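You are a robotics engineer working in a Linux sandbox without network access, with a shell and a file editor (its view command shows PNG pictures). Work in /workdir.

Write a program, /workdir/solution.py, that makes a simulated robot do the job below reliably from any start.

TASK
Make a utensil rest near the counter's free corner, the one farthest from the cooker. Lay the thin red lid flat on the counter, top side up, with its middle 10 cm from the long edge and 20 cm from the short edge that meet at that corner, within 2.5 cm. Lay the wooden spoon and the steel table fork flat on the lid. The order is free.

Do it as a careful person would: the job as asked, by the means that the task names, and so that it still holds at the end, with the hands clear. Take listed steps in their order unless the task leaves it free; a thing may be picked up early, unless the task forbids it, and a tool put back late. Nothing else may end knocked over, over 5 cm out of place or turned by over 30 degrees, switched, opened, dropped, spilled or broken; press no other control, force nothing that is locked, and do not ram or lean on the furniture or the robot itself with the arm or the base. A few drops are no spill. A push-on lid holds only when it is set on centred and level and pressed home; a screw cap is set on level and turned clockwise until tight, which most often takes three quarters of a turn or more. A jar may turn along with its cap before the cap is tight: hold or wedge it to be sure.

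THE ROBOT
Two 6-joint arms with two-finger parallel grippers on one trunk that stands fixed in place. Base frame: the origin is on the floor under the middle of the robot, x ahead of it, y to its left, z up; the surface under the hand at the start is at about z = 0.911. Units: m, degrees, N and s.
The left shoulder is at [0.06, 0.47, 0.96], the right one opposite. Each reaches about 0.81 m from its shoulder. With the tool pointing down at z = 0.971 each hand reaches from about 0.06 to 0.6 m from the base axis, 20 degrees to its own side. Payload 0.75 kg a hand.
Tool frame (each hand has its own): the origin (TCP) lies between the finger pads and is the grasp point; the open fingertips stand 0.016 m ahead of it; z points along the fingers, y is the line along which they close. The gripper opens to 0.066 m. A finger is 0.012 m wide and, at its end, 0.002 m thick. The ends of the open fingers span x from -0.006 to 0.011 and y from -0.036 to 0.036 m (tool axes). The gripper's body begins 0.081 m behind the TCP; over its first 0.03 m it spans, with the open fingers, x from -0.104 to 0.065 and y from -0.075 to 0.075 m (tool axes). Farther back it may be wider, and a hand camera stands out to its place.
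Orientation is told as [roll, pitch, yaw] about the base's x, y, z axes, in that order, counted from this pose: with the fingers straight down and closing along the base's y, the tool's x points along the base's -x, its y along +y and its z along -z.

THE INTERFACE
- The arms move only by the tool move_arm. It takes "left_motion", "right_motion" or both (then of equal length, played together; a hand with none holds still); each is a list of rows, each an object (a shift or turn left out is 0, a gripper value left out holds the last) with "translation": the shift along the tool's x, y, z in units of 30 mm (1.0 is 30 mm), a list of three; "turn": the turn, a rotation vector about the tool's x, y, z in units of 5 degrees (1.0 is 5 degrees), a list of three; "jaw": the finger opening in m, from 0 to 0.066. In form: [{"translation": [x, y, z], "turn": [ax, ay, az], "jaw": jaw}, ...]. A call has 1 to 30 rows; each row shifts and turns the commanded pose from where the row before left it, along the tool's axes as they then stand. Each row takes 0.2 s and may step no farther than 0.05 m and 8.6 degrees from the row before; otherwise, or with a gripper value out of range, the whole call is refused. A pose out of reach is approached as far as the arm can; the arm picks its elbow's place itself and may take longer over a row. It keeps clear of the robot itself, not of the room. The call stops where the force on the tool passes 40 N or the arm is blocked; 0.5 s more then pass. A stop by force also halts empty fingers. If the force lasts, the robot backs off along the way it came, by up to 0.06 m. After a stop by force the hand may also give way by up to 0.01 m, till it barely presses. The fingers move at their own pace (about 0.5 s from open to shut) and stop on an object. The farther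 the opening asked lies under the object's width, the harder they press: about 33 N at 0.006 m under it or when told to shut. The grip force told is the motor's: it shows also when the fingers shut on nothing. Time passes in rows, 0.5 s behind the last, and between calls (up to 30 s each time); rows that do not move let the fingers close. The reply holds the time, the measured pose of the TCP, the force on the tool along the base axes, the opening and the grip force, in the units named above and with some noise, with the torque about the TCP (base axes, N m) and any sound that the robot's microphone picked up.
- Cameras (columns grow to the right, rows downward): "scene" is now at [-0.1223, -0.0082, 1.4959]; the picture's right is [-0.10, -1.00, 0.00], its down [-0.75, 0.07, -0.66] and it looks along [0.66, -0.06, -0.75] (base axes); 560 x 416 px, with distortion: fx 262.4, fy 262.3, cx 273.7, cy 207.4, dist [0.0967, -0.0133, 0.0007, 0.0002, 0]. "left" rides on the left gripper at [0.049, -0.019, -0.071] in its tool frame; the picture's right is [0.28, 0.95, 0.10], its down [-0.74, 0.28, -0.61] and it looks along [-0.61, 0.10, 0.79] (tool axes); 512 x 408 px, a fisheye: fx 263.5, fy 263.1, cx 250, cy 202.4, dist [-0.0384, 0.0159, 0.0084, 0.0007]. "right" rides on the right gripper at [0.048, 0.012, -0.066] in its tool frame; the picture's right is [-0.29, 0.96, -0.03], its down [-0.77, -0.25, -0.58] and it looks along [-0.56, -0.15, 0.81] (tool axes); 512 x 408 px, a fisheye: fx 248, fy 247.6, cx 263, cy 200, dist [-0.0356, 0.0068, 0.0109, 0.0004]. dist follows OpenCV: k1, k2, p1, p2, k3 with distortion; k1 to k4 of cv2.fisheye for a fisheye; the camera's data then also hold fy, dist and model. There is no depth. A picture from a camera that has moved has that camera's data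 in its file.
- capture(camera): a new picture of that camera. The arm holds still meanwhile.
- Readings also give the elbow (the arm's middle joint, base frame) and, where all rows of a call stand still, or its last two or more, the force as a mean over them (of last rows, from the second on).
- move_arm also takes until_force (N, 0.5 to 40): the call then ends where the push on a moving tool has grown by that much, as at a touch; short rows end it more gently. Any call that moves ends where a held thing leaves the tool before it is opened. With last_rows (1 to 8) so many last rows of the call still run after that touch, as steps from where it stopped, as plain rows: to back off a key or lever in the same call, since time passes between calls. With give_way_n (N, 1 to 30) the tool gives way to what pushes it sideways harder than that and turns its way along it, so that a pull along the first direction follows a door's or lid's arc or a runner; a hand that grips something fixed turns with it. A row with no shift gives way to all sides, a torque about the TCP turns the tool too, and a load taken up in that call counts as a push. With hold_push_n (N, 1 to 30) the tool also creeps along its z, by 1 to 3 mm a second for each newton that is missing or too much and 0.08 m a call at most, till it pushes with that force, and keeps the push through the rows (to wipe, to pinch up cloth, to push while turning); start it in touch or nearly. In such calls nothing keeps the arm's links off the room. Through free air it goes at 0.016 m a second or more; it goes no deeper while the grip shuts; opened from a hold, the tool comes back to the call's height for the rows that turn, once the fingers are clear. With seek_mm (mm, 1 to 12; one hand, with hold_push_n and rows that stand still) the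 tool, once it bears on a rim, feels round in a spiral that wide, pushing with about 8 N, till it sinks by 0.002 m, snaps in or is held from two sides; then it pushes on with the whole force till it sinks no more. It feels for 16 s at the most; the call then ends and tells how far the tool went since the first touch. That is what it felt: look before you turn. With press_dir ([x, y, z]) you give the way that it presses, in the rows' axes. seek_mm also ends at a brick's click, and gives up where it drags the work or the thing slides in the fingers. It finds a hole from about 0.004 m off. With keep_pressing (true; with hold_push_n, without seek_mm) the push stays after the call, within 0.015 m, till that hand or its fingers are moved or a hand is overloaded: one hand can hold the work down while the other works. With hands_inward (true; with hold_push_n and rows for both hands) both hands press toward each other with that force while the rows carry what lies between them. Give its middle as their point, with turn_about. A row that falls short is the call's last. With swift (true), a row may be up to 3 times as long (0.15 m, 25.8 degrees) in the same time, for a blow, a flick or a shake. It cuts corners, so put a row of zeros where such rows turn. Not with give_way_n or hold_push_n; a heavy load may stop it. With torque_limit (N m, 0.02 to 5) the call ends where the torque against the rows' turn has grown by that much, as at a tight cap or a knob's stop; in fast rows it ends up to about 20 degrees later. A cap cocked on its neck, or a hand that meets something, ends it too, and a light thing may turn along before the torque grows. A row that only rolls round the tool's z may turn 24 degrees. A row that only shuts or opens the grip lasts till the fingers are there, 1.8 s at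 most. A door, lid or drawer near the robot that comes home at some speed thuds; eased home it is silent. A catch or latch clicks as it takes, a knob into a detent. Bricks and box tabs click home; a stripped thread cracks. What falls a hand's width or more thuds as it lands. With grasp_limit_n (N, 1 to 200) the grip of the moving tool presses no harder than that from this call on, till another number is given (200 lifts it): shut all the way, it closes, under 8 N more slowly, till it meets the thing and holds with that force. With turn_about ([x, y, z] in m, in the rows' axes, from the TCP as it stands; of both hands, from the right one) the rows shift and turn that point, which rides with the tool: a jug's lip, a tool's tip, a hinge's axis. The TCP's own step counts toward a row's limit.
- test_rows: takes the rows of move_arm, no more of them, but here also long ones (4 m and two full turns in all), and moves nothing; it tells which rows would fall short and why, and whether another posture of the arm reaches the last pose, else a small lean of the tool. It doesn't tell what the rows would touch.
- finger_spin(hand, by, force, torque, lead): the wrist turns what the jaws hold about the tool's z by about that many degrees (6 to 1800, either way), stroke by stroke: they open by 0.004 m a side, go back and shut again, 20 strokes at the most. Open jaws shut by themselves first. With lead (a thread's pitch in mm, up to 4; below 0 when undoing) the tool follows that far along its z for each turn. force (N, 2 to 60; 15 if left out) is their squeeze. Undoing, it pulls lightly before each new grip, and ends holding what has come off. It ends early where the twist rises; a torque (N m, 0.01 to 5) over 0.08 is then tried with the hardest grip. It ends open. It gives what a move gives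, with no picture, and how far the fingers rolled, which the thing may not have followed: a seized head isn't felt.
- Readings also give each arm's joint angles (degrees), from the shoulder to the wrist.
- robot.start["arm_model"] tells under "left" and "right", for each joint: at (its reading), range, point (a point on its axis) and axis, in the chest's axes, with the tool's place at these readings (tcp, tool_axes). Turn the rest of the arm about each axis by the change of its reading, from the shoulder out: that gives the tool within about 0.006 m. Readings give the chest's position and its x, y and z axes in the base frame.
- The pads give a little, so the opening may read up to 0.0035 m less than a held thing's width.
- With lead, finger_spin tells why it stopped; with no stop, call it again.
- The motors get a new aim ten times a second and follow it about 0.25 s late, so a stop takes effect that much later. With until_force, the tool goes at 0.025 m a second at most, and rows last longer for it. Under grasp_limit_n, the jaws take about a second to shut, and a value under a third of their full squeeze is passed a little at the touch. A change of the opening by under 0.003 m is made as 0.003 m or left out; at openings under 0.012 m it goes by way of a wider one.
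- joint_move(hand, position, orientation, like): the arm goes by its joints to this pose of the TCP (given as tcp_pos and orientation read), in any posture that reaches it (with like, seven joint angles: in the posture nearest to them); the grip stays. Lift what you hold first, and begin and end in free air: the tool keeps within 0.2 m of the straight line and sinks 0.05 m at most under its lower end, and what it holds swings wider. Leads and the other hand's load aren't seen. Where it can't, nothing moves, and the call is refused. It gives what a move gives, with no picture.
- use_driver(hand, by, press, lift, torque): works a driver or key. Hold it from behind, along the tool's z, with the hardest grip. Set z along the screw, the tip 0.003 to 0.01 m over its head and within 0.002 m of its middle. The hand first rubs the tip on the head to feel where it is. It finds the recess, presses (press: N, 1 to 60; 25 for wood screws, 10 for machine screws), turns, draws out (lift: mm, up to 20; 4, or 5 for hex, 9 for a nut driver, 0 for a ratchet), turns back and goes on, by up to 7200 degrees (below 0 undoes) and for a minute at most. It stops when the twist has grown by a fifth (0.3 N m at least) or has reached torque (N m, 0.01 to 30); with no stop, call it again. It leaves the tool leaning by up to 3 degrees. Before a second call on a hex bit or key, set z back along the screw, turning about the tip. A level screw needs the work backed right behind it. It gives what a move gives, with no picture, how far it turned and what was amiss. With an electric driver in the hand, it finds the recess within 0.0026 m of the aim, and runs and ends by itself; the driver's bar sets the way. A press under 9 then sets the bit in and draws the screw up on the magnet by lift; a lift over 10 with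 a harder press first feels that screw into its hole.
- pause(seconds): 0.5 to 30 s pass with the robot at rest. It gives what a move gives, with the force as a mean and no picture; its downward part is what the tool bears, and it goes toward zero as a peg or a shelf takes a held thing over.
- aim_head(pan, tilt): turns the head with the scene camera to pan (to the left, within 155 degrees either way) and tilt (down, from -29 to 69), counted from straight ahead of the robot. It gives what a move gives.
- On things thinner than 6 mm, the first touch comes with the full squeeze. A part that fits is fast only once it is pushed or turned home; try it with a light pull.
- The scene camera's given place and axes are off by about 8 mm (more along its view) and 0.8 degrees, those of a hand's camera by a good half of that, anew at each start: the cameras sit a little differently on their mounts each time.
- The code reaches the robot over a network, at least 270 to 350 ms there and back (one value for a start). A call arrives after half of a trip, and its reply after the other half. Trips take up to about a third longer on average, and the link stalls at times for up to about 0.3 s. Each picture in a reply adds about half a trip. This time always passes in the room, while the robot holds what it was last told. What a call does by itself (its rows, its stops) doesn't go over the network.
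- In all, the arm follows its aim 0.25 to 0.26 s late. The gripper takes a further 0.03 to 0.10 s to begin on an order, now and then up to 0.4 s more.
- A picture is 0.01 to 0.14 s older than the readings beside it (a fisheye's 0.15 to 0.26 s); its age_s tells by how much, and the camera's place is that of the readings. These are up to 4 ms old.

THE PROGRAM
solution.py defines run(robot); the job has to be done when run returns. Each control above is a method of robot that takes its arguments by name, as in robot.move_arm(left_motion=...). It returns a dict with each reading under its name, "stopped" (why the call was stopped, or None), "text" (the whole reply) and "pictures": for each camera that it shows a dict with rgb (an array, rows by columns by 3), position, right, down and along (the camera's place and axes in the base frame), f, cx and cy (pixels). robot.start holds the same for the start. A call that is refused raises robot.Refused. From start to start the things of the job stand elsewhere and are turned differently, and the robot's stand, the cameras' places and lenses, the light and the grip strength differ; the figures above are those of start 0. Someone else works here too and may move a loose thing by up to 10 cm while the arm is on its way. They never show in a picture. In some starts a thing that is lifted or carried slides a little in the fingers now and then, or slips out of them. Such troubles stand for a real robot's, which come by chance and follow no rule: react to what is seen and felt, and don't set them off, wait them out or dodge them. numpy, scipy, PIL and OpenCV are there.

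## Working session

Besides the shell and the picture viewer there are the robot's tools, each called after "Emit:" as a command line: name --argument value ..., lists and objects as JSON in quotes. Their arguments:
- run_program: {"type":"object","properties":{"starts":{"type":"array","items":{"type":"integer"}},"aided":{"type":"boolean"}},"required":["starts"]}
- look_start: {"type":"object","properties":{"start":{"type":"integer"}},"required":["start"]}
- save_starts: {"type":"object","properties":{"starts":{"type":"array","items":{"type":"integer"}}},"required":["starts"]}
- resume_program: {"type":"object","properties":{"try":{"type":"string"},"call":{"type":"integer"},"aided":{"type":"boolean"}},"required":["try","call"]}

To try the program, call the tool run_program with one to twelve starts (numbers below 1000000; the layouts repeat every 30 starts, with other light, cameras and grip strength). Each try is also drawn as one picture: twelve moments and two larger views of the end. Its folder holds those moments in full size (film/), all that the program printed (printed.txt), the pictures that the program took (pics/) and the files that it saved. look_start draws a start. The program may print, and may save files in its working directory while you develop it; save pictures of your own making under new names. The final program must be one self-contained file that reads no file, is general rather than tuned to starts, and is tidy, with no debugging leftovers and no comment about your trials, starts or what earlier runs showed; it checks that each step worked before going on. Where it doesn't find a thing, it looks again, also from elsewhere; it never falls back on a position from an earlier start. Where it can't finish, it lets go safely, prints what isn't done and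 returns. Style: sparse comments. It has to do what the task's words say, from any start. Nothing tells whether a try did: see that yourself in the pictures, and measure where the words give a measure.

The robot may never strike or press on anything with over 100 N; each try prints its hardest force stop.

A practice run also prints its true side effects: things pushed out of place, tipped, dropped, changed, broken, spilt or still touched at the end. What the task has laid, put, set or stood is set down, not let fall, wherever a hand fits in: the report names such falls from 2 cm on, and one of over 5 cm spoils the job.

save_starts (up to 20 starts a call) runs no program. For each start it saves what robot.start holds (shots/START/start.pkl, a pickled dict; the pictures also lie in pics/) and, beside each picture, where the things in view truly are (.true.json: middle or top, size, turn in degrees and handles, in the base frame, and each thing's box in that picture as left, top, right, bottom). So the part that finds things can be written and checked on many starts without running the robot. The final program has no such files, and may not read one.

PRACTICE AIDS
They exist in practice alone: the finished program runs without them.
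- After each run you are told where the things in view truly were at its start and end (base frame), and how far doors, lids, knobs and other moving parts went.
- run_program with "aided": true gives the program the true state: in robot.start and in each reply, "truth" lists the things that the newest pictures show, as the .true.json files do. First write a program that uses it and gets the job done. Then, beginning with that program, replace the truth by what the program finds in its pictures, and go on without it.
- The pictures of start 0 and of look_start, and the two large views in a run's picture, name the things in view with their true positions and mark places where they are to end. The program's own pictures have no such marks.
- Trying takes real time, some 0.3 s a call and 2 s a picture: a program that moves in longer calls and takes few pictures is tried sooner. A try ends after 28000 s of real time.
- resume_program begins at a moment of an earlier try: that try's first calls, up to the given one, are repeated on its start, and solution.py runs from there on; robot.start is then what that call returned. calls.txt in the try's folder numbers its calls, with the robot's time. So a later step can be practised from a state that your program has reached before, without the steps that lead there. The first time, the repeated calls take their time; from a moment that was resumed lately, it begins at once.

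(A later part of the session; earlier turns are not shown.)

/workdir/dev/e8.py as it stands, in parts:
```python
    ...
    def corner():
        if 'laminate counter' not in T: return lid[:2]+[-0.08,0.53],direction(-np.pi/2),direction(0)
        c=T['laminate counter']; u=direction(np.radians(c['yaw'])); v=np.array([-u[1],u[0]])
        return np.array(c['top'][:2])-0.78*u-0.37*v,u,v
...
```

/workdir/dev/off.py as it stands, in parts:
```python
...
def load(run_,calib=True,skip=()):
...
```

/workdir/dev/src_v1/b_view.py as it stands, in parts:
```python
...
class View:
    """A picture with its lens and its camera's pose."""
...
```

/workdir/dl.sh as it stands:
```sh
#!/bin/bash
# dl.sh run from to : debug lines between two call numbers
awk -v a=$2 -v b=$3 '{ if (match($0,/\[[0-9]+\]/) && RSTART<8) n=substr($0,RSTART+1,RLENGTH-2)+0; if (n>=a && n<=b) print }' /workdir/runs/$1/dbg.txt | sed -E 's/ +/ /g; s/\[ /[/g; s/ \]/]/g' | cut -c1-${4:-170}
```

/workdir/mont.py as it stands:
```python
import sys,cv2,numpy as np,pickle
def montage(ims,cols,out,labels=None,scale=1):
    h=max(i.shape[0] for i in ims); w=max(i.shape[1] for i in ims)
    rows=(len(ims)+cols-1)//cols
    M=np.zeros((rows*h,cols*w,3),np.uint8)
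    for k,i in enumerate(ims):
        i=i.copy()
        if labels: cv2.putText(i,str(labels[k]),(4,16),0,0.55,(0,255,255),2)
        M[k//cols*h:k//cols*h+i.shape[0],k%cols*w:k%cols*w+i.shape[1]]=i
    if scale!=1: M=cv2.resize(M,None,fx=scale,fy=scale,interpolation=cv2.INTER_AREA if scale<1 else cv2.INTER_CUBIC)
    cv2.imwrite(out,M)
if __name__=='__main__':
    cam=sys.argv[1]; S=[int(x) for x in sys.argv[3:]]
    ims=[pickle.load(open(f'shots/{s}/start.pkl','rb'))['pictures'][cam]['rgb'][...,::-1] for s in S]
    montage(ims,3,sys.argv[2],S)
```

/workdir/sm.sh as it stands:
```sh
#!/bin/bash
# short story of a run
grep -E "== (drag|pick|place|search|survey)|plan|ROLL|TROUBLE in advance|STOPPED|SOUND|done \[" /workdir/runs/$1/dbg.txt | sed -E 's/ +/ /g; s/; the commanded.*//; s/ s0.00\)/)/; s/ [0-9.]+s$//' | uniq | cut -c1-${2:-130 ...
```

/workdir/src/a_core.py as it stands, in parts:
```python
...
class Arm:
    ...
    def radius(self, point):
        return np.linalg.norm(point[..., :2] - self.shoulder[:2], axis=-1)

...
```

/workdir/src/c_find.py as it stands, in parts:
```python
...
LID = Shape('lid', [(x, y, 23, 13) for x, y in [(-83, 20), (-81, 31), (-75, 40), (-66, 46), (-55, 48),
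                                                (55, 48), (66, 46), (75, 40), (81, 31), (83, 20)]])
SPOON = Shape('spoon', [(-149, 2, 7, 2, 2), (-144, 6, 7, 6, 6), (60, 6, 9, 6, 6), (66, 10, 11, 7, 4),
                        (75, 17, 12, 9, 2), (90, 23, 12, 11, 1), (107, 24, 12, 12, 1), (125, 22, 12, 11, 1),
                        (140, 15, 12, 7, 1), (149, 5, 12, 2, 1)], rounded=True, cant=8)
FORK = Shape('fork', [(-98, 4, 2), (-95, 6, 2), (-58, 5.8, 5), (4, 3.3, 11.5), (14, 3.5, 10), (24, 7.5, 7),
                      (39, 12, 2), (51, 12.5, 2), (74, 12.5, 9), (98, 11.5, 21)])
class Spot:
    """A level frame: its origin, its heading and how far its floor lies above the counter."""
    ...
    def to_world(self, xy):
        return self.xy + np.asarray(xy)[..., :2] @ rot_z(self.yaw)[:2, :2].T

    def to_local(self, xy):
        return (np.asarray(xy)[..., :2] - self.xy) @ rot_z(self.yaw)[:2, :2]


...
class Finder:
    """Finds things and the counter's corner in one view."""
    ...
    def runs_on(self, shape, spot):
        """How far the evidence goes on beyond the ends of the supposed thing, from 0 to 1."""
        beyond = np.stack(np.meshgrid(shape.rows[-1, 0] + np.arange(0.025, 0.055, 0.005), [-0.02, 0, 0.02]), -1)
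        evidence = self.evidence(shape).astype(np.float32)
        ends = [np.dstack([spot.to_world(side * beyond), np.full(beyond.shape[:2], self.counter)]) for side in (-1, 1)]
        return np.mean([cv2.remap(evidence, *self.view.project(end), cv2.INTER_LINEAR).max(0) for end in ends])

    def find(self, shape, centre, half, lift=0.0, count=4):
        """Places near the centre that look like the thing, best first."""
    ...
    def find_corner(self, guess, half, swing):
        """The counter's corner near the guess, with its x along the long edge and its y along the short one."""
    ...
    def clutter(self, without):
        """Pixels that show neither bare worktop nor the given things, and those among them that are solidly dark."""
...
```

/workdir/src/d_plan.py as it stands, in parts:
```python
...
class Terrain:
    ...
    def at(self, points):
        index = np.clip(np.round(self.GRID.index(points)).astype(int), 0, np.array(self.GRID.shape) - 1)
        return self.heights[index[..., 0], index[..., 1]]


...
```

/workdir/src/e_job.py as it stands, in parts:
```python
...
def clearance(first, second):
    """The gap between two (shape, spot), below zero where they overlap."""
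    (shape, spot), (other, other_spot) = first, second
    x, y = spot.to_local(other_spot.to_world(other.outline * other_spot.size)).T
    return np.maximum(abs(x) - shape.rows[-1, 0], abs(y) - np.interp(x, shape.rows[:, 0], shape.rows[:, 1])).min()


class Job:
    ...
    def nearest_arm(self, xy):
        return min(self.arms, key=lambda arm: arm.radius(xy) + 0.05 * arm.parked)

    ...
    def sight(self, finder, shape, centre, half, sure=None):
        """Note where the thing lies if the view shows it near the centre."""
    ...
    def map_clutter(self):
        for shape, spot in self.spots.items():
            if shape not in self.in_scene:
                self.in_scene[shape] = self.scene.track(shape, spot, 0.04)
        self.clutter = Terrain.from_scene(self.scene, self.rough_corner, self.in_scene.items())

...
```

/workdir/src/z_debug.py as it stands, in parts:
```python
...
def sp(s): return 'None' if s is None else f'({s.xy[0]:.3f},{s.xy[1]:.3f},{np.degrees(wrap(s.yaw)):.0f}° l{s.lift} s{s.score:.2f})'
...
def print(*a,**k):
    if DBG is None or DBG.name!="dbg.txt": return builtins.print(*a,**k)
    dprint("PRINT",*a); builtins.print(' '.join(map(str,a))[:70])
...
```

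Emit:
run_program --starts '[121,128,135,141]' --aided true

```text
start 121: the program ran to its end; ended at 346 s after 136 calls; force stops 0; side effects: none; picture: runs/024_start121/film.png
truly, at the start (base frame, m): lid middle [0.415, -0.2, 0.923], turned -58.0 degrees; wooden spoon middle [0.432, 0.041, 0.912], turned -155.0 degrees; fork middle [0.637, 0.182, 0.915], turned -149.0 degrees
truly, at the end (base frame, m): lid middle [0.362, 0.232, 0.923], turned -87.0 degrees; laminate counter top [0.709, -0.342, 0.904], turned -85.0 degrees; wooden spoon middle [0.384, 0.195, 0.938], turned 92.0 degrees; fork middle [0.341, 0.254, 0.939], turned -88.0 degrees
truly, parts that move: pepper mill head turns from 0 (shut) to 360 (open) degrees: 0 at the start, 0 to 0 on the way, 0 at the end
The spoon and the fork lie on the lid near the corner.
calls 137 t 346

start 128: the program ran to its end; ended at 587 s after 222 calls; force stops 0; side effects: none; picture: runs/024_start128/film.png
truly, at the start (base frame, m): lid middle [0.396, -0.36, 0.923], turned -89.0 degrees; wooden spoon middle [0.613, -0.124, 0.912], turned -52.0 degrees; fork middle [0.669, 0.089, 0.916], turned -30.0 degrees
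truly, at the end (base frame, m): lid middle [0.395, 0.054, 0.923], turned -91.0 degrees; laminate counter top [0.693, -0.546, 0.905], turned -91.0 degrees; wooden spoon middle [0.412, 0.091, 0.938], turned -91.0 degrees; fork middle [0.669, 0.089, 0.916], turned -30.0 degrees
truly, parts that move: pepper mill head turns from 0 (shut) to 360 (open) degrees: 0 at the start, 0 to 0 on the way, 0 at the end
the fork has moved
the fork has moved
the fork has moved
the fork has moved
the fork has moved
the fork has moved
the fork has moved
the fork has moved
the fork has moved
Not in place: fork
calls 223 t 587

start 135: the program ran to its end; ended at 473 s after 174 calls; force stops 0; side effects: none; picture: runs/024_start135/film.png
truly, at the start (base frame, m): lid middle [0.413, -0.25, 0.926], turned -46.0 degrees; laminate counter top [0.701, -0.381, 0.907], turned -90.0 degrees; wooden spoon middle [0.558, -0.092, 0.915], turned -8.0 degrees; fork middle [0.486, 0.066, 0.918], turned -170.0 degrees
truly, at the end (base frame, m): lid middle [0.409, 0.221, 0.926], turned -89.0 degrees; laminate counter top [0.701, -0.381, 0.907], turned -90.0 degrees; wooden spoon middle [0.43, 0.262, 0.941], turned -89.0 degrees; fork middle [0.394, 0.247, 0.942], turned -92.0 degrees
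truly, parts that move: pepper mill head turns from 0 (shut) to 360 (open) degrees: 0 at the start, 0 to 0 on the way, 0 at the end
The spoon and the fork lie on the lid near the corner.
calls 175 t 473

start 141: the program ran to its end; ended at 520 s after 216 calls; force stops 0; side effects: wooden spoon doesn't lie flat; picture: runs/024_start141/film.png
truly, at the start (base frame, m): lid middle [0.4, -0.263, 0.934], turned -37.0 degrees; laminate counter top [0.629, -0.58, 0.916], turned -91.0 degrees; wooden spoon middle [0.679, 0.038, 0.924], turned 100.0 degrees; fork middle [0.496, -0.037, 0.927], turned -64.0 degrees
truly, at the end (base frame, m): lid middle [0.357, 0.021, 0.934], turned -95.0 degrees; wooden spoon middle [0.375, -0.012, 0.95], turned 85.0 degrees; fork middle [0.342, 0.05, 0.951], turned -96.0 degrees
truly, parts that move: pepper mill head turns from 0 (shut) to 360 (open) degrees: 0 at the start, 0 to 0 on the way, 0 at the end; citrus press lever turns from 143 (shut) to 0 (open) degrees: -0 at the start, -0 to -0 on the way, -0 at the end
Not in place: spoon
calls 217 t 520
```

```bash
cd /workdir && ./sm.sh 024_start128 | head -50; echo; ./sm.sh 024_start141; grep ROLL runs/024_start1{21,35}/dbg.txt
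```

```text
[0] == search lid
[0] == survey
[8] == search spoon
[8] == search fork
 plan lid [] 1 lay lid:r 0.8 [-3 24°] -> (0.392,0.063,89° l0.0)
 done [] lid at [0.602 0.0722]
 plan lid [] 1 lay lid:r 0.9 [-23 24°] -> (0.437,0.049,88° l0.0)
[21] == pick right lid 
[29] == place right lid 
 done ['lid'] lid at [0.2046 0.1047]
 plan fork [] 1 lay fork:r 1.4 [-33 24°] -> (0.423,0.023,90° l0.025)
[39] == pick right fork 
 TROUBLE in advance the fork has moved
 plan fork [] 1 lay fork:r 1.4 [-33 24°] -> (0.423,0.023,90° l0.025)
 done ['lid'] lid at [0.2071 0.1054]
 plan fork [] 1 lay fork:r 1.4 [-33 24°] -> (0.422,0.025,90° l0.025)
[47] == pick right fork 
 TROUBLE in advance the fork has moved
 plan fork [] 1 lay fork:r 1.4 [-33 24°] -> (0.422,0.025,90° l0.025)
 done ['lid'] lid at [0.2076 0.105 ]
 plan fork [] 1 lay fork:r 1.4 [-33 24°] -> (0.423,0.025,90° l0.025)
 plan fork [] 1 lay fork:r 1.3 [-33 24°] -> (0.423,0.025,90° l0.025)
[55] == pick right fork 
 TROUBLE in advance the fork has moved
 plan fork [] 1 lay fork:r 1.3 [-33 24°] -> (0.423,0.025,90° l0.025)
 done ['lid'] lid at [0.2091 0.105 ]
 plan fork [] 1 lay fork:r 1.3 [-33 24°] -> (0.423,0.025,90° l0.025)
 plan fork [] 1 lay fork:r 1.7 [-33 24°] -> (0.423,0.025,90° l0.025)
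[63] == pick right fork 
 TROUBLE in advance the fork has moved
 plan fork [] 1 lay fork:r 1.7 [-33 24°] -> (0.423,0.025,90° l0.025)
 done ['lid'] lid at [0.2091 0.105 ]
 plan fork [] 1 lay fork:r 1.7 [-33 24°] -> (0.423,0.025,90° l0.025)
 plan fork [] 1 lay fork:r 1.3 [-33 24°] -> (0.423,0.025,90° l0.025)
[71] == pick right fork 
 TROUBLE in advance the fork has moved
 plan fork [] 1 lay fork:r 1.3 [-33 24°] -> (0.423,0.025,90° l0.025)
 done ['lid'] lid at [0.2102 0.1054]
 plan fork [] 1 lay fork:r 1.3 [-33 24°] -> (0.423,0.026,90° l0.025)
 plan fork [] 1 lay fork:r 1.4 [-33 24°] -> (0.423,0.026,90° l0.025)
[79] == pick right fork 
 TROUBLE in advance the fork has moved
 plan fork [] 1 lay fork:r 1.4 [-33 24°] -> (0.423,0.026,90° l0.025)
 done ['lid'] lid at [0.2081 0.1054]
 plan fork [] 1 lay fork:r 1.4 [-33 24°] -> (0.423,0.026,90° l0.025)
 plan fork [] 1 lay fork:r 2.8 [-33 24°] -> (0.423,0.026,90° l0.025)
[87] == pick right fork 
 TROUBLE in advance the fork has moved
 plan fork [] 1 lay fork:r 2.8 [-33 24°] -> (0.423,0.026,90° l0.025)
 done ['lid'] lid at [0.2081 0.1054]

[0] == search lid
[0] == survey
[19] == search spoon
[30] == search fork
 plan lid [] 1 lay lid:r 1.0 [-22 12°] -> (0.350,0.040,90° l0.0)
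 done [] lid at [0.4797 0.1555]
 plan lid [] 1 lay lid:r 0.3 [-2 12°] -> (0.349,0.026,88° l0.0)
[38] == pick right lid 
[45] == place right lid 
 done ['lid'] lid at [0.2031 0.1047]
 plan fork [] 1 lay fork:l 1.8 [-34 30°] -> (0.337,0.046,-95° l0.025)
 done ['lid'] lid at [0.2012 0.1083]
 plan fork [] 1 lay fork:l 1.2 [-34 30°] -> (0.338,0.047,-96° l0.025)
[60] == pick left fork 
[70] == place left fork 
 done ['lid', 'fork'] lid at [0.2011 0.1073] fork [21. 19.] 179°
 plan spoon [] 1 drag spoon:l 9.8 [107] -> (0.566,-0.001,101° l0.0)
 plan spoon [] 2 drag spoon:l 9.8 [107] -> (0.566,-0.001,101° l0.0)
 plan spoon [] 1 drag spoon:l 9.9 [107] -> (0.562,-0.005,100° l0.0)
 plan spoon [] 2 drag spoon:l 9.9 [107] -> (0.562,-0.005,100° l0.0)
[80] == drag left spoon 
 plan spoon [] 1 drag spoon:l 4.2 [107] -> (0.448,0.033,100° l0.0)
 plan spoon [] 1 drag spoon:l 4.6 [107] -> (0.561,0.056,129° l0.0)
[91] == drag left spoon 
 plan spoon [] 1 lay spoon:l 1.7 [44 30°] -> (0.372,-0.014,85° l0.0275)
 plan spoon [] 1 lay spoon:l 1.0 [43 24°] -> (0.372,-0.014,85° l0.0275)
[99] == pick left spoon 
[106] == place left spoon 
 [116] ROLL -11.1 err [-0. 7.] 0° tilt 14 z [0.936, 0.964]
 done ['lid', 'fork'] lid at [0.2017 0.1054] fork [20. 19.] 179° spoon [-38. -17.] 0°
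 plan spoon [] 1 lay spoon:l 0.5 [42 12°] -> (0.371,-0.014,85° l0.0275)
[116] == pick left spoon 
[122] == place left spoon 
 [132] ROLL -7.2 err [-5. 7.] 0° tilt 14 z [0.936, 0.964]
 done ['lid', 'fork'] lid at [0.2017 0.107 ] fork [21. 19.] 179° spoon [-36. -17.] 1°
 plan spoon [] 1 lay spoon:l 0.5 [42 12°] -> (0.371,-0.015,84° l0.0275)
[132] == pick left spoon 
[138] == place left spoon 
 [148] ROLL -7.0 err [-5. 7.] 0° tilt 14 z [0.936, 0.964]
 done ['lid', 'fork'] lid at [0.2028 0.1064] fork [20. 19.] 179° spoon [-37. -17.] 0°
 plan spoon [] 1 lay spoon:l 0.5 [42 12°] -> (0.371,-0.015,84° l0.0275)
[148] == pick left spoon 
[154] == place left spoon 
 [166] ROLL -8.8 err [-4. 8.] 0° tilt 14 z [0.936, 0.964]
 done ['lid', 'fork'] lid at [0.2025 0.1077] fork [21. 19.] 179° spoon [-36. -17.] -1°
 plan spoon [] 1 lay spoon:l 0.5 [42 12°] -> (0.371,-0.014,85° l0.0275)
[166] == pick left spoon 
[172] == place left spoon 
 [182] ROLL -9.0 err [-2. 8.] -0° tilt 14 z [0.936, 0.964]
 done ['lid', 'fork'] lid at [0.2017 0.1072] fork [19. 19.] 178° spoon [-31. -17.] 0°
 plan spoon [] 1 lay spoon:l 0.5 [42 12°] -> (0.372,-0.014,85° l0.0275)
[182] == pick left spoon 
[188] == place left spoon 
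 [198] ROLL -9.8 err [-2. 7.] 0° tilt 14 z [0.936, 0.964]
 done ['lid', 'fork'] lid at [0.2024 0.1063] fork [20. 19.] 179° spoon [-36. -17.] 0°
 plan spoon [] 1 lay spoon:l 0.5 [42 12°] -> (0.372,-0.014,85° l0.0275)
[198] == pick left spoon 
[204] == place left spoon 
 [214] ROLL -8.6 err [-3. 7.] -0° tilt 14 z [0.936, 0.964]
 done ['lid', 'fork'] lid at [0.2028 0.1071] fork [18. 19.] 179° spoon [-34. -17.] 0°
runs/024_start121/dbg.txt:    [134] ROLL 2.2 err [1. 3.] 0° tilt 1 z [0.93, 0.946]
runs/024_start135/dbg.txt:    [155] ROLL -13.0 err [16. 10.] -1° tilt 14 z [0.927, 0.955]
runs/024_start135/dbg.txt:    [172] ROLL -0.7 err [ 8. 10.] -1° tilt 2 z [0.932, 0.95]
```

```bash
cd /workdir && ./sm.sh 024_start135 | tail -12; ./sm.sh 024_start121 | tail -4; python3 dev/tr.py 024_start141 99 135 | cut -c1-200; cat dev/tr.py; cat dev/v3.py
```

```text
[127] == place left fork 
 done ['lid', 'fork'] lid at [0.1982 0.0974] fork [23. 18.] 179°
 plan spoon [] 1 lay spoon:l 4.3 [-45 42°] -> (0.444,0.249,-93° l0.0275)
[137] == pick left spoon 
[145] == place left spoon 
 [155] ROLL -13.0 err [16. 10.] -1° tilt 14 z [0.927, 0.955]
 done ['lid', 'fork'] lid at [0.199 0.0947] fork [23. 17.] 177° spoon [ 26. -21.] 178°
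 plan spoon [] 1 lay spoon:l 0.8 [20 0°] -> (0.440,0.249,-90° l0.0275)
[155] == pick left spoon 
[162] == place left spoon 
 [172] ROLL -0.7 err [ 8. 10.] -1° tilt 2 z [0.932, 0.95]
 done ['lid', 'fork', 'spoon'] lid at [0.198 0.0952] fork [23. 16.] 178° spoon [ 40. -21.] -180°
[117] == pick left spoon 
[124] == place left spoon 
 [134] ROLL 2.2 err [1. 3.] 0° tilt 1 z [0.93, 0.946]
 done ['lid', 'fork', 'spoon'] lid at [0.1956 0.0948] fork [20. 20.] 180° spoon [-36. -18.] -0°
99 capture lid [0.356, 0.022, 0.934] -95.0 0 [0.926, 0.943]
99 capture wooden spoon [0.574, 0.066, 0.924] 132.0 13 [0.911, 0.937]
99 capture fork [0.341, 0.051, 0.951] -96.0 1 [0.939, 0.964]
105 move_arm wooden spoon [0.574, 0.066, 0.924] 132.0 12 [0.911, 0.937]
106 joint_move wooden spoon [0.574, 0.067, 0.939] 132.0 11 [0.926, 0.952]
107 move_arm wooden spoon [0.377, -0.017, 0.974] 85.0 13 [0.959, 0.988]
109 move_arm wooden spoon [0.375, -0.017, 0.961] 85.0 13 [0.947, 0.976]
110 move_arm wooden spoon [0.374, -0.017, 0.951] 85.0 13 [0.937, 0.965]
111 move_arm wooden spoon [0.374, -0.017, 0.95] 85.0 14 [0.936, 0.964]
121 move_arm wooden spoon [0.373, -0.017, 0.95] 85.0 14 [0.936, 0.964]
122 joint_move wooden spoon [0.373, -0.016, 0.967] 85.0 15 [0.953, 0.98]
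123 move_arm wooden spoon [0.375, -0.011, 0.972] 85.0 6 [0.961, 0.983]
125 move_arm wooden spoon [0.375, -0.011, 0.96] 85.0 6 [0.949, 0.971]
126 move_arm wooden spoon [0.376, -0.011, 0.95] 84.0 7 [0.939, 0.961]
127 move_arm lid [0.357, 0.022, 0.934] -95.0 0 [0.926, 0.943]
127 move_arm wooden spoon [0.375, -0.011, 0.95] 85.0 14 [0.936, 0.964]
import pickle,sys
L=pickle.load(open(f'/workdir/runs/{sys.argv[1]}/log.pkl','rb')); last={}
for i in range(int(sys.argv[2]),min(len(L),int(sys.argv[3])+1)):
    n,k,r=L[i]
    for t in r.get('truth') or []:
        if t['name'] in('lid','fork','wooden spoon'):
            s=(t['centre'],t['yaw'],t['tilt'],t['foot_top_z'])
            if last.get(t['name'])!=s: print(i,n,t['name'],*s)
            last[t['name']]=s
exec(open('/workdir/dev/off.py').read())
# last hand picture of each run, rectified round the lid
ims=[];lab=[]
for run_ in sys.argv[1:]:
    arms,cal,V=load(run_,False); L=pickle.load(open(f'/workdir/runs/{run_}/log.pkl','rb'))
    v=[v for v in V if v.arm][-1]; cal.assign(L[v.i][1]['cal']); t=v.truth['lid']; s=v.truth['wooden spoon']; y=np.radians(t['yaw'])
    if abs(wrap(y-np.radians(s['yaw'])))>1.6: y+=np.pi
    ims.append(plane(v,[*t['centre'][:2],t['foot_top_z'][1]],np.r_[direction(y),0],np.r_[direction(y-np.pi/2),0],640,260,0.00055))
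    lab.append(f"{run_} tilt {s['tilt']} {np.round(Spot(t['centre'],y).to_local(s['centre'])*1000)} dz {1000*(s['centre'][2]-t['centre'][2]):.0f} lid {t['size'][:2]}")
montage(ims,2,'/workdir/v/a.png',lab)
```

```bash
cd /workdir && ./dl.sh 024_start128 36 48; cat dev/v1.py
```

```text
[36] trace t=103 right [0.3607 -0.0031 1.0869] err [-0.2 0.3 -3.] [-0.3 0.3 -0.1] F [9.2, 14.6, 2.1] gap 0.0656 slack 34
 corner (0.346,0.254,-92° l0.0 s0.73)
 [37] find lid half 0.12 (0.442,0.045,90° l0.0 s0.92) seen 1.00 size 1.02 next [0.2, 0.2] err [7. 26.] 0° tilt 0 z [0.914, 0.931]
 done ['lid'] lid at [0.2046 0.1047]
[37] == advance fork
 plan fork [] 1 lay fork:r 1.4 [-33 24°] -> (0.423,0.023,90° l0.025 s0.00) 0.0s
[37] == locate right fork
[38] trace t=110 right [0.3178 -0.2019 1.0783] err [0.8 0.3 -0.3] [0.1 -0.2 0.3] F [12.1, 13.7, 5.9] gap 0.0656 slack 26
 [39] track spoon half 0.035 (0.639,-0.140,-53° l0.0 s0.89) seen 0.99 size 0.91 next [] err [29. 11.] -1° tilt 0 z [0.904, 0.92]
 [39] find fork half 0.14 (0.321,-0.303,-95° l0.0 s0.54) seen 1.00 size 1.08 next [0.47, 0.29] err [-106. -514.] -65° tilt 0 z [0.904, 0.927]
 plan fork [] 1 lay fork:r 1.4 [-33 24°] -> (0.423,0.023,90° l0.025 s0.00) 0.0s
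[39] == pick right fork 
[40] trace t=115 right [0.3244 -0.2685 0.9581] err [0.9 1.3 1.5] [0.6 -0.3 -0.] F [0.5, 1.7, 7.5] gap 0.0656 slack 31
 [41] track fork half 0.02 (0.322,-0.302,-96° l0.0 s0.24) seen 0.88 size 1.08 next [] err [-105. -512.] -66° tilt 0 z [0.904, 0.927]
 TROUBLE in pick the fork has moved
 cal right [0. 1.3 -0.9 -2.8 -4.6 1.5] [-7.3 -3.7 3.7] [-0. -0.3 0.1] z 0.8995 pairs 14 n 485 med 0.87 in 0.91
[41] == let_go right
[42] grip t=119 right [0.3244 -0.2685 0.958] err [0.9 1.3 1.4] [0.6 -0.3 -0.] F [1.8, 2.3, 6.5] gap 0.0656 slack 31
[43] trace t=121 right [0.324 -0.2576 1.0144] err [-0.5 0. 0.4] [0.1 0. 0.] F [1.2, -0.5, -9.2] gap 0.0656 slack 20
 TROUBLE in advance the fork has moved
PRINT the fork has moved
[43] == advance fork
 plan fork [] 1 lay fork:r 1.4 [-33 24°] -> (0.423,0.023,90° l0.025 s0.00) 0.0s
[43] == inspect right
[44] trace t=125 right [0.3608 -0.0033 1.0826] err [-0.8 -1. -0.8] [-0.4 -0.1 0.] F [-9.9, -15.4, -6.3] gap 0.0656 slack 34
 corner (0.344,0.258,-92° l0.0 s0.73)
 [45] find lid half 0.12 (0.441,0.047,90° l0.0 s0.93) seen 1.00 size 1.03 next [0.17, 0.17] err [5. 25.] 0° tilt 0 z [0.914, 0.931]
 done ['lid'] lid at [0.2071 0.1054]
 plan fork [] 1 lay fork:r 1.4 [-33 24°] -> (0.422,0.025,90° l0.025 s0.00) 0.0s
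[45] == locate right fork
[46] trace t=133 right [0.3131 -0.315 1.0722] err [0.7 0.4 -0.5] [0.1 -0. 0.1] F [11.8, 8.8, 5.7] gap 0.0656 slack 28
 [47] track spoon half 0.035 (0.636,-0.144,-51° l0.0 s0.33) seen 0.30 size 0.91 next [] err [30. 6.] 1° tilt 0 z [0.904, 0.92]
 [47] find fork half 0.14 (0.318,-0.389,-95° l0.0 s0.55) seen 1.00 size 1.08 next [0.51, 0.25] err [-65. -589.] -65° tilt 0 z [0.904, 0.927]
 plan fork [] 1 lay fork:r 1.4 [-33 24°] -> (0.422,0.025,90° l0.025 s0.00) 0.0s
[47] == pick right fork 
[48] trace t=138 right [0.3209 -0.3538 0.9583] err [0.1 2. 2.6] [0.4 -0.4 -0.2] F [1.3, 0.7, 6.8] gap 0.0656 slack 26
exec(open('/workdir/dev/off.py').read())
# usage: v1.py run:i,i,i run:i ...   draws logged finds
ims=[];lab=[]
for a in sys.argv[1:]:
    run_,ii=a.split(':'); run_=os.path.basename(glob.glob(f'/workdir/runs/{run_}')[0]); arms,cal,V=load(run_,False); L=pickle.load(open(f'/workdir/runs/{run_}/log.pkl','rb'))
    for i in map(int,ii.split(',')):
        v=[v for v in V if v.i==i][0]; im=bgr(v.rgb); t=''
        for name,c,half,lift,yaw,F,x in L[i][1].get('finds',[]):
            cal.assign(x); sh={s.name:s for s in THINGS}[name]; xy,y,sz,sc=F[0]
            if sc>0.13: draw(im,v,sh,Spot(xy,y,lift,sz),cal.counter,(0,255,0) if not lift else (255,255,0)); t+=f' {name[0]}{sc:.2f}'
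        if v.arm:
            h=Finder(v,cal.counter).hidden; im[h^ndi.binary_erosion(h)]=(255,0,255)
        ims.append(im); lab.append(f'{run_[9:]}:{i}'+t)
montage(ims,3,'/workdir/v/a.png',lab)
```

```bash
cd /workdir && ./dl.sh 024_start128 8 20 | grep -v trace; python3 dev/v1.py 024_start128:8,39,47 
```

```text
 [8] find lid half (0.28, 0.46) (0.395,-0.352,91° l0.0 s0.92) seen 1.00 size 1.00 next [0.09, 0.05] err [-8. -1.] -0° tilt 0 z [0.914, 0.931]
 [8] find spoon half (0.28, 0.46) (0.620,-0.126,-52° l0.0 s0.84) seen 1.00 size 0.91 next [0.19, 0.16] err [6. 4.] -0° tilt 0 z [0.904, 0.92]
 [8] find spoon half (0.28, 0.46) (0.581,-0.116,-52° l0.0275 s0.85) seen 1.00 size 0.92 next [0.27, 0.22] err [-26. -20.] -0° tilt 0 z [0.904, 0.92]
 [8] track lid half 0.04 (0.395,-0.352,91° l0.0 s0.92) seen 1.00 size 1.00 next [] err [-8. -1.] -0° tilt 0 z [0.914, 0.931]
 [8] track spoon half 0.04 (0.620,-0.126,-52° l0.0 s0.84) seen 1.00 size 0.91 next [] err [6. 4.] -0° tilt 0 z [0.904, 0.92]
[8] == search spoon
[8] == search fork
 [8] find fork half (0.28, 0.46) (0.664,0.097,-30° l0.0 s0.53) seen 1.00 size 0.94 next [0.52, 0.5] err [-8. 5.] 0° tilt 0 z [0.904, 0.927]
[9] == calibrate right 
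 cal right [0. 0. -0.4 -3.3 -4.1 1.7] [-7. -4.4 0.6] [-0.2 -0.4 0.1] z 0.9115 pairs 3 n 131 med 0.42 in 1.0
 [17] find fork half 0.16 (0.322,-0.188,-95° l0.0 s0.61) seen 1.00 size 1.00 next [0.37, 0.35] err [-162. -413.] -65° tilt 0 z [0.904, 0.927]
 [17] find fork half 0.16 (0.316,-0.203,-95° l0.025 s0.61) seen 1.00 size 0.91 next [0.36, 0.36] err [-160. -430.] -65° tilt 0 z [0.904, 0.927]
 [8] track fork half 0.04 (0.317,-0.253,-97° l0.0 s0.18) seen 1.00 size 1.00 next [] err [-133. -472.] -67° tilt 0 z [0.904, 0.927]
[17] == advance lid
 plan lid [] 1 lay lid:r 0.8 [-3 24°] -> (0.392,0.063,89° l0.0 s0.00) 0.0s
[17] == inspect right
 corner (0.344,0.252,-92° l0.0 s0.75)
 done [] lid at [0.602 0.0722]
 plan lid [] 1 lay lid:r 0.9 [-23 24°] -> (0.437,0.049,88° l0.0 s0.00) 0.0s
[19] == locate right lid
```

View /workdir/v/a.png

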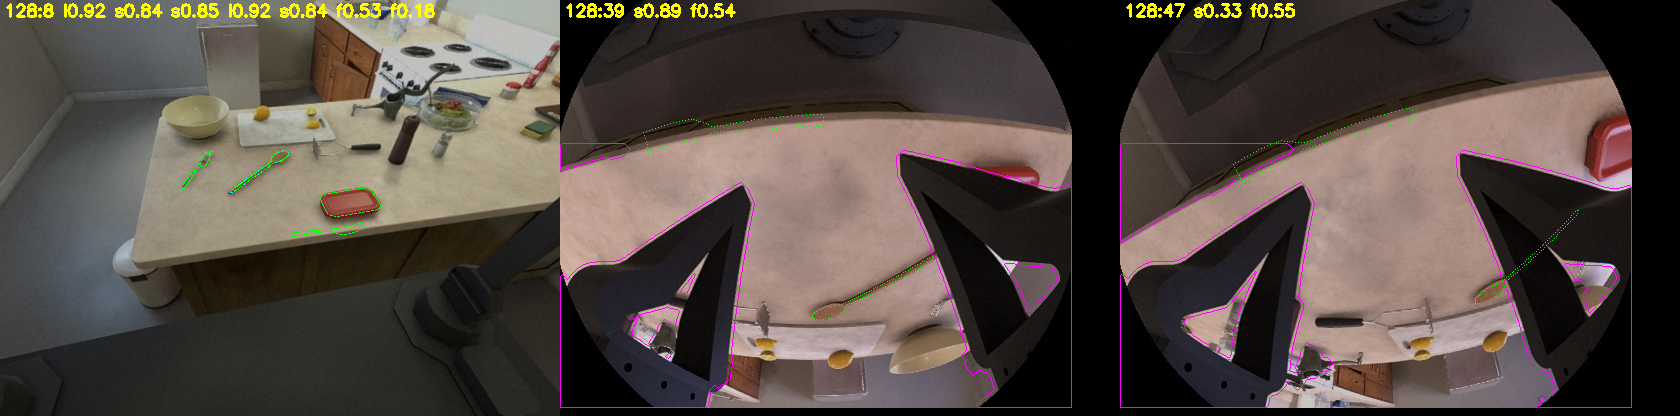

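```bash
cd /workdir && cat dev/off.py dev/forkset.py dev/b3.py; ls runs | wc -l; ls *.pkl dev/*.pkl 2>/dev/null
```

```text
import sys,pickle,time,glob,os
sys.path.insert(0,'/workdir')
from mont import montage
for f_ in sorted(glob.glob('/workdir/src/[a-y]_*.py'))+['/workdir/src/z_debug.py']: exec(compile(open(f_).read(),f_,'exec'))
def load(run_,calib=True,skip=()):
    L=pickle.load(open(f'/workdir/runs/{run_}/log.pkl','rb'))
    class R_: start=L[0][2]
    arms=[Arm(R_,s) for s in('left','right')]; cal=Calibration(arms); V=[]; T={}; last=L[0][2]
    for i,(n,k,r) in enumerate(L):
        T=dict(T)
        for t in r.get('truth') or []: T[t['name']]=t
        if 'left_tcp_pos' in r: last=r
        if n=='capture':
            c=k['camera']; v=View(r['pictures'][c],None if c=='scene' else arms[c=='right']); v.truth=T; v.i=i; v.cam=c; v.last=last; v.seen={t['name'] for t in r.get('truth') or []}; V.append(v)
            if calib and c!='scene' and last[c+'_finger_gap']>0.06 and i not in skip and last[c+'_joint angles'][3]>20: cal.add_view(v)
    return arms,cal,V
def bgr(x): return np.clip(x,0,255).astype(np.uint8)[...,::-1].copy()
def plane(v,o,eu,ev,nu,nv,res):
    P=np.array(o)+(np.arange(nv)-nv/2)[:,None,None]*res*np.array(ev)+(np.arange(nu)-nu/2)[None,:,None]*res*np.array(eu)
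    im=bgr(cv2.remap(v.rgb,*v.project(P),cv2.INTER_CUBIC))
    s=int(round(0.01/res)); im[nv//2%s::s,nu//2%s::s]=(255,0,0); im[nv//2,::3]=(0,255,0); im[::3,nu//2]=(0,255,0)
    return im
def dataset(sel=None):
    D=pickle.load(open('/workdir/dev/cache.pkl','rb'))
    for run_,d in D.items():
        if sel and int(run_.split('start')[1]) not in sel: continue
        if 'laminate counter' not in d['T']: continue
        arms,cal,V=load(run_,False); cal.assign(d['x'])
        for v in V: v.tag=d['tags'][v.i]
        cal.views=[v for v in V if v.arm]
        yield int(run_.split('start')[1]),arms,cal,V,d['T']
def true_corner(T):
    c=T['laminate counter']; u=direction(np.radians(c['yaw'])); v=np.array([-u[1],u[0]])
    return np.array(c['top'][:2])-0.80*u-0.39*v,np.radians(c['yaw']),c['top'][2]
NAMES={'lid':'lid','spoon':'wooden spoon','fork':'fork'}
def draw(im,v,shape,spot,counter,col=(0,255,0),k=1):
    P=np.c_[spot.to_world(shape.outline*spot.size),counter+spot.lift+shape.outline[:,2]]
    for a,b in zip(*v.project(P)):
        a,b=int(round((a+.5)*k-.5)),int(round((b+.5)*k-.5))
        if 0<=a<im.shape[1] and 0<=b<im.shape[0]: im[b,a]=col
def err(shape,spot,t):
    ts=Spot(t['centre'],np.radians(t['yaw'])); d=ts.to_local(spot.xy)*1000
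    return np.r_[d,np.degrees(wrap(spot.yaw-ts.yaw,np.pi if shape is LID else 2*np.pi))]
def crop(v,img,shape,spot,counter,nu=460,nv=150,res=0.0008):
    y=spot.yaw; z=counter+spot.lift+shape.outline[:,2].mean(); c=np.r_[spot.xy,z]
    P=c+(np.arange(nv)-nv/2)[:,None,None]*res*np.r_[direction(y-np.pi/2),0]+(np.arange(nu)-nu/2)[None,:,None]*res*np.r_[direction(y),0]
    im=bgr(cv2.remap(img,*v.project(P),cv2.INTER_LINEAR))
    Q=np.c_[spot.to_world(shape.outline*spot.size),counter+spot.lift+shape.outline[:,2]]; o=v.pose()[0]
    Q=o+(Q-o)*((z-o[2])/(Q[:,2]-o[2]))[:,None]
    for a,b in spot.to_local(Q)/res:
        a,b=int(round(nu/2+a)),int(round(nv/2-b))
        if 0<=a<nu and 0<=b<nv: im[b,a]=(0,255,0)
    return im
def forks():
    for o in pickle.load(open('/workdir/dev/forks.pkl','rb')):
        class R_: start=dict(o['start'],pictures=o['start']['pictures'])
        arms=[Arm(R_,s) for s in('left','right')]; cal=Calibration(arms); cal.assign(o['x'])
        F=Finder(View(o['pic'],arms[o['cam']=='right']),cal.counter); F.hidden=np.unpackbits(o['hidden'])[:F.hidden.size].reshape(F.hidden.shape)>0
        yield o,F
exec(open('/workdir/dev/off.py').read())
# collects hand views with the fork on the lid (and some on the counter) into one pickle
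out=[]
for d in sorted(sum([glob.glob(f'/workdir/runs/{p}') for p in sys.argv[1:]],[])):
    run_=os.path.basename(d)
    if not os.path.exists(d+'/log.pkl'): continue
    L=pickle.load(open(d+'/log.pkl','rb')); T={}; got={True:[],False:[]}; st={k:v for k,v in L[0][2].items()}
    st['pictures']={c:{k:v for k,v in p.items() if k!='rgb'} for c,p in st['pictures'].items()}
    arms,cal,V=load(run_,False); M={a:[] for a in arms}
    for v in V:
        k=L[v.i][1]
        if not v.arm or v.last[v.cam+'_finger_gap']<0.05 or not (k.get('finds') or 'cal' in k): continue
        x=k['finds'][-1][6] if k.get('finds') else k['cal']; cal.assign(x); M[v.arm].append(Finder(v,cal.counter).hidden)
        if 'fork' not in v.seen or not k.get('finds'): continue
        t=v.truth['fork']; on=t['foot_top_z'][0]-cal.counter>0.014
        if np.linalg.norm(v.pose()[0][:2]-t['centre'][:2])>0.22 or t['tilt']>30 or v.pose()[0][2]<1.1: continue
        got[on].append(dict(run=run_,i=v.i,start=st,pic=v.lens,cam=v.cam,x=x,t=t,on=on,lid=v.truth['lid'],hidden=np.packbits(np.mean(M[v.arm],0)>0.7)))
    for on,G in got.items(): out+=G[::max(len(G)//(5 if on else 2),1)]
pickle.dump(out,open('/workdir/dev/forks.pkl','wb')); print(len(out),sum(o['on'] for o in out))
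exec(open('/workdir/dev/off.py').read())
np.set_printoptions(precision=2,suppress=True,linewidth=170)
def ev(self,shape,V):
    relative = self.log - self.bare
    red, yellow = relative[..., 0] - relative[..., 1], relative[..., 1] - relative[..., 2]
    redness=red - 0.5 * np.maximum(yellow, 0)
    lid = ramp(redness, 0.2, 0.4)
    warmth = np.maximum(red + yellow, 0) * (1 - lid)
    warmth -= cv2.morphologyEx(blur(warmth, 1.5), cv2.MORPH_OPEN, np.ones((101, 101), np.uint8))
    wood = ramp(warmth, 0.06, 0.3) * ramp(red, 0.02, 0.1) * ramp(yellow, -0.02, 0.06)
    detail = blur(np.abs((blur(self.log, 0.6) - blur(self.log, 1.5)).mean(2)), 1.0)
    grain = np.median(detail[(self.log - self.bare).min(2) > -0.4])
    detail = ramp(np.log(detail / (grain + 0.001) + 1e-3), 0.3, 2.3)
    K=lambda n: np.ones((n,n),np.uint8)
    solid=cv2.morphologyEx(wood,cv2.MORPH_OPEN,K(5))
    if V==0: return detail*(1-np.maximum(lid,wood))
    if V==1: return detail*(1-solid)
    if V==2: return detail*(1-solid)*(1-0.5*lid)
    paler=cv2.morphologyEx(red,cv2.MORPH_BLACKHAT,K(9))
    if V==3: return detail*(1-solid)*np.maximum(1-lid,ramp(paler,0.03,0.15))
    if V==4: return detail*(1-solid)*np.maximum(1-lid,ramp(blur(paler,1.5),0.04,0.12))
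    if V==5: return np.maximum(detail*(1-lid),ramp(blur(cv2.morphologyEx(np.maximum(red,0.1),cv2.MORPH_BLACKHAT,K(41)),1.0),0.08,0.3)*(0.3+0.7*detail))*(1-solid)
D=list(forks())
for V in map(int,sys.argv[1:]):
    if V>=0: Finder.evidence=lambda s,sh: ev(s,sh,V)
    R=[]
    for o,F in D:
        t=o['t']; f=F.find(FORK,np.array(t['centre'][:2]),0.12,0.025*o['on']); E=[err(FORK,s,t) for s in f]
        ok=[abs(e[0])<35 and abs(e[1])<22 and abs(e[2])<8 for e in E]
        g=[(s.score,e[0],s.size/(t['size'][0]/0.196)) for s,e,k in zip(f,E,ok) if k]
        R.append((o['on'],*(g[0] if g else (0,0,1)),max([s.score for s,k in zip(f,ok) if not k],default=0)))
        if len(sys.argv)==2 and (R[-1][1]<0.4 or R[-1][4]>0.28): print(o['run'],o['i'],np.array(R[-1]))
    R=np.array(R)
    for on in(1,0):
        S=R[R[:,0]==on]; print(V,on,'true',np.percentile(S[:,1],[5,10,20,30,50]),'false',np.percentile(S[:,4],[50,90,97,100]),'along',np.percentile(abs(S[:,2]),[50,90]),'size',np.percentile(S[:,3],[10,50,90]))
81
dev/ba_009_start0.pkl
dev/ba_009_start11.pkl
dev/ba_009_start8.pkl
dev/cache.pkl
dev/forks.pkl
dev/fr.pkl
dev/lag.pkl
dev/poses.pkl
dev/truths.pkl
```

```bash
cd /workdir && cat > dev/t20.py <<'EOF'
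exec(open('/workdir/dev/off.py').read())
# replay the scene stage of runs: rank of the true fork among the guesses
def scene_job(run_):
    L=pickle.load(open(f'/workdir/runs/{run_}/log.pkl','rb'))
    class R_: start=L[0][2]
    job=Job(R_); T={}
    for n,k,r in L:
        for t in r.get('truth') or []: T[t['name']]=t
        if n=='capture' and k['camera']=='scene':
            job.scene=Finder(View(r['pictures']['scene']),job.counter)
            job.corner=job.rough_corner=job.scene.find_corner(Spot([0.33, 0.2], -np.pi / 2), (0.95, 0.15), 14)
            if job.corner.score>0.3: break
    else: return None,None
    for shape in (LID, SPOON): job.sight(job.scene, shape, job.corner.to_world([0.45, 0.26]), (0.28, 0.46), 0.55)
    job.map_clutter()
    return job,T
if __name__=='__main__':
  for run_ in sys.argv[1:]:
    s,T=scene_job(run_); shape=FORK
    G=s.scene.find(shape, s.corner.to_world([0.45, 0.26]), (0.28, 0.46), count=12)
    for g in G[:12]:
        far = s.nearest_arm(g.xy).radius(g.xy)
        print(sp(g),np.round(s.corner.to_local(g.xy),3),'far %.2f'%far,'taken',any(clearance((shape, g), thing) < 0.005 for thing in s.in_scene.items()),'tall',s.clutter.at(g.to_world(shape.outline)).max(),'runs %.2f'%s.scene.runs_on(shape,g),'TRUE'*int(np.linalg.norm(g.xy-T['fork']['centre'][:2])<0.06))
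EOF
python3 dev/t20.py 024_start128; ./dl.sh 024_start128 14 17
```

```text
(0.664,0.097,-30° l0.0 s0.53) [0.16  0.372] far 0.71 taken False tall 0.052 runs 0.17 TRUE
(0.555,-0.067,131° l0.0 s0.52) [0.326 0.267] far 0.64 taken True tall 0.0 runs 0.42 
(0.313,-0.332,89° l0.0 s0.50) [0.597 0.031] far 0.29 taken False tall 0.0 runs 0.04 
(0.314,-0.314,-90° l0.0 s0.49) [0.579 0.032] far 0.30 taken False tall 0.0 runs 0.06 
(0.621,-0.159,-61° l0.0 s0.48) [0.417 0.335] far 0.64 taken True tall 0.0 runs 0.14 
(0.706,-0.345,165° l0.0 s0.45) [0.601 0.424] far 0.66 taken False tall 0.062 runs 0.20 
(0.563,-0.077,-54° l0.0 s0.42) [0.337 0.275] far 0.64 taken True tall 0.0 runs 0.33 
(0.753,-0.243,-95° l0.0 s0.40) [0.497 0.468] far 0.73 taken False tall 0.062 runs 0.97 
(0.282,0.172,91° l0.0 s0.40) [ 0.094 -0.012] far 0.37 taken False tall 0.0 runs 0.22 
(0.756,-0.208,89° l0.0 s0.40) [0.462 0.471] far 0.74 taken False tall 0.042 runs 0.92 
(0.756,-0.227,-96° l0.0 s0.40) [0.481 0.471] far 0.74 taken False tall 0.062 runs 0.99 
(0.268,-0.474,-95° l0.0 s0.39) [ 0.74 -0.01] far 0.21 taken False tall 0.0 runs 0.65 
[14] trace t=42 right [0.4978 -0.1382 1.054] err [-2.2 1.8 4.] [0.4 -0.2 0.3] F [3.1, 3.7, 7.7] gap 0.066 slack 16
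 cal right [0. 0. -0.4 -3.3 -4.1 1.7] [-7. -4.4 0.6] [-0.2 -0.4 0.1] z 0.9115 pairs 3 n 131 med 0.42 in 1.0
[16] trace t=47 right [0.3078 -0.3481 1.0853] err [-0.7 -1.9 -0.1] [-0.1 -0.1 0.] F [11.9, 6.6, 4.3] gap 0.066 slack 26
 [17] find fork half 0.16 (0.322,-0.188,-95° l0.0 s0.61) seen 1.00 size 1.00 next [0.37, 0.35] err [-162. -413.] -65° tilt 0 z [0.904, 0.927]
 [17] find fork half 0.16 (0.316,-0.203,-95° l0.025 s0.61) seen 1.00 size 0.91 next [0.36, 0.36] err [-160. -430.] -65° tilt 0 z [0.904, 0.927]
[17] == advance lid
 plan lid [] 1 lay lid:r 0.8 [-3 24°] -> (0.392,0.063,89° l0.0 s0.00) 0.0s
[17] == inspect right
```

```bash
cd /workdir && cat dev/v5.py; grep -H ROLL runs/*/dbg.txt | cut -c1-120
```

```text
exec(open('/workdir/dev/off.py').read())
ims=[];lab=[]
for pat in sys.argv[1:]:
  for d in sorted(glob.glob(f'/workdir/runs/{pat}')):
    run_=os.path.basename(d)
    if not os.path.exists(d+'/log.pkl'): continue
    arms,cal,V=load(run_,False); L=pickle.load(open(d+'/log.pkl','rb'))
    for v in V:
        if 'roll' not in L[v.i][1]: continue
        xy,yaw,lift,size,x=L[v.i][1]['roll']; cal.assign(x); F=Finder(v,cal.counter); ev=F.evidence(SPOON)
        S=[F.refine(SPOON,ev,Spot(xy,yaw,lift,size,r),size) for r in np.radians(np.arange(-28,29,4))]
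        K=Spot(xy,yaw); e=v.pose()[0]; c=np.r_[K.to_world([0.107,0]),cal.counter+lift+0.012]; le=np.r_[K.to_local(e)-[0.107,0],e[2]-c[2]]
        print(run_,v.i,'tilt',v.truth['wooden spoon']['tilt'],v.truth['wooden spoon']['size'],'size %.2f'%size,'eye',le.round(3),'ang %.0f'%np.degrees(np.arctan2(le[1],le[2])),[round(100*s.score) for s in S])
        ray=(c-e)/np.linalg.norm(c-e); eu=np.r_[direction(yaw),0]*-np.sign(le[1]); ev_=np.cross(ray,eu)
        ims.append(plane(v,c,eu,ev_/np.linalg.norm(ev_),560,320,0.00025)); lab.append(f"{run_[9:]} {v.truth['wooden spoon']['tilt']}")
montage(ims,3,'/workdir/v/a.png',lab)
runs/023_start91/dbg.txt:    [150] ROLL -2.5 err [-1.  3.] 0° tilt 15 z [0.924, 0.952]
runs/023_start94/dbg.txt:    [219] ROLL 5.9 err [-0. -7.] -0° tilt 1 z [0.935, 0.952]
runs/023_start99/dbg.txt:    [171] ROLL 4.0 err [ 0. -2.] 0° tilt 1 z [0.936, 0.954]
runs/024_start121/dbg.txt:    [134] ROLL 2.2 err [1. 3.] 0° tilt 1 z [0.93, 0.946]
runs/024_start128/dbg.txt:    [169] ROLL -14.2 err [-1.  4.] 1° tilt 14 z [0.925, 0.952]
runs/024_start128/dbg.txt:    [186] ROLL -13.7 err [-1.  3.] 2° tilt 14 z [0.925, 0.952]
runs/024_start128/dbg.txt:    [203] ROLL -15.3 err [-3.  4.] 1° tilt 14 z [0.925, 0.952]
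runs/024_start128/dbg.txt:    [220] ROLL -2.4 err [-9.  4.] 1° tilt 1 z [0.93, 0.947]
runs/024_start135/dbg.txt:    [155] ROLL -13.0 err [16. 10.] -1° tilt 14 z [0.927, 0.955]
runs/024_start135/dbg.txt:    [172] ROLL -0.7 err [ 8. 10.] -1° tilt 2 z [0.932, 0.95]
runs/024_start141/dbg.txt:    [116] ROLL -11.1 err [-0.  7.] 0° tilt 14 z [0.936, 0.964]
runs/024_start141/dbg.txt:    [132] ROLL -7.2 err [-5.  7.] 0° tilt 14 z [0.936, 0.964]
runs/024_start141/dbg.txt:    [148] ROLL -7.0 err [-5.  7.] 0° tilt 14 z [0.936, 0.964]
runs/024_start141/dbg.txt:    [166] ROLL -8.8 err [-4.  8.] 0° tilt 14 z [0.936, 0.964]
runs/024_start141/dbg.txt:    [182] ROLL -9.0 err [-2.  8.] -0° tilt 14 z [0.936, 0.964]
runs/024_start141/dbg.txt:    [198] ROLL -9.8 err [-2.  7.] 0° tilt 14 z [0.936, 0.964]
runs/024_start141/dbg.txt:    [214] ROLL -8.6 err [-3.  7.] -0° tilt 14 z [0.936, 0.964]
```

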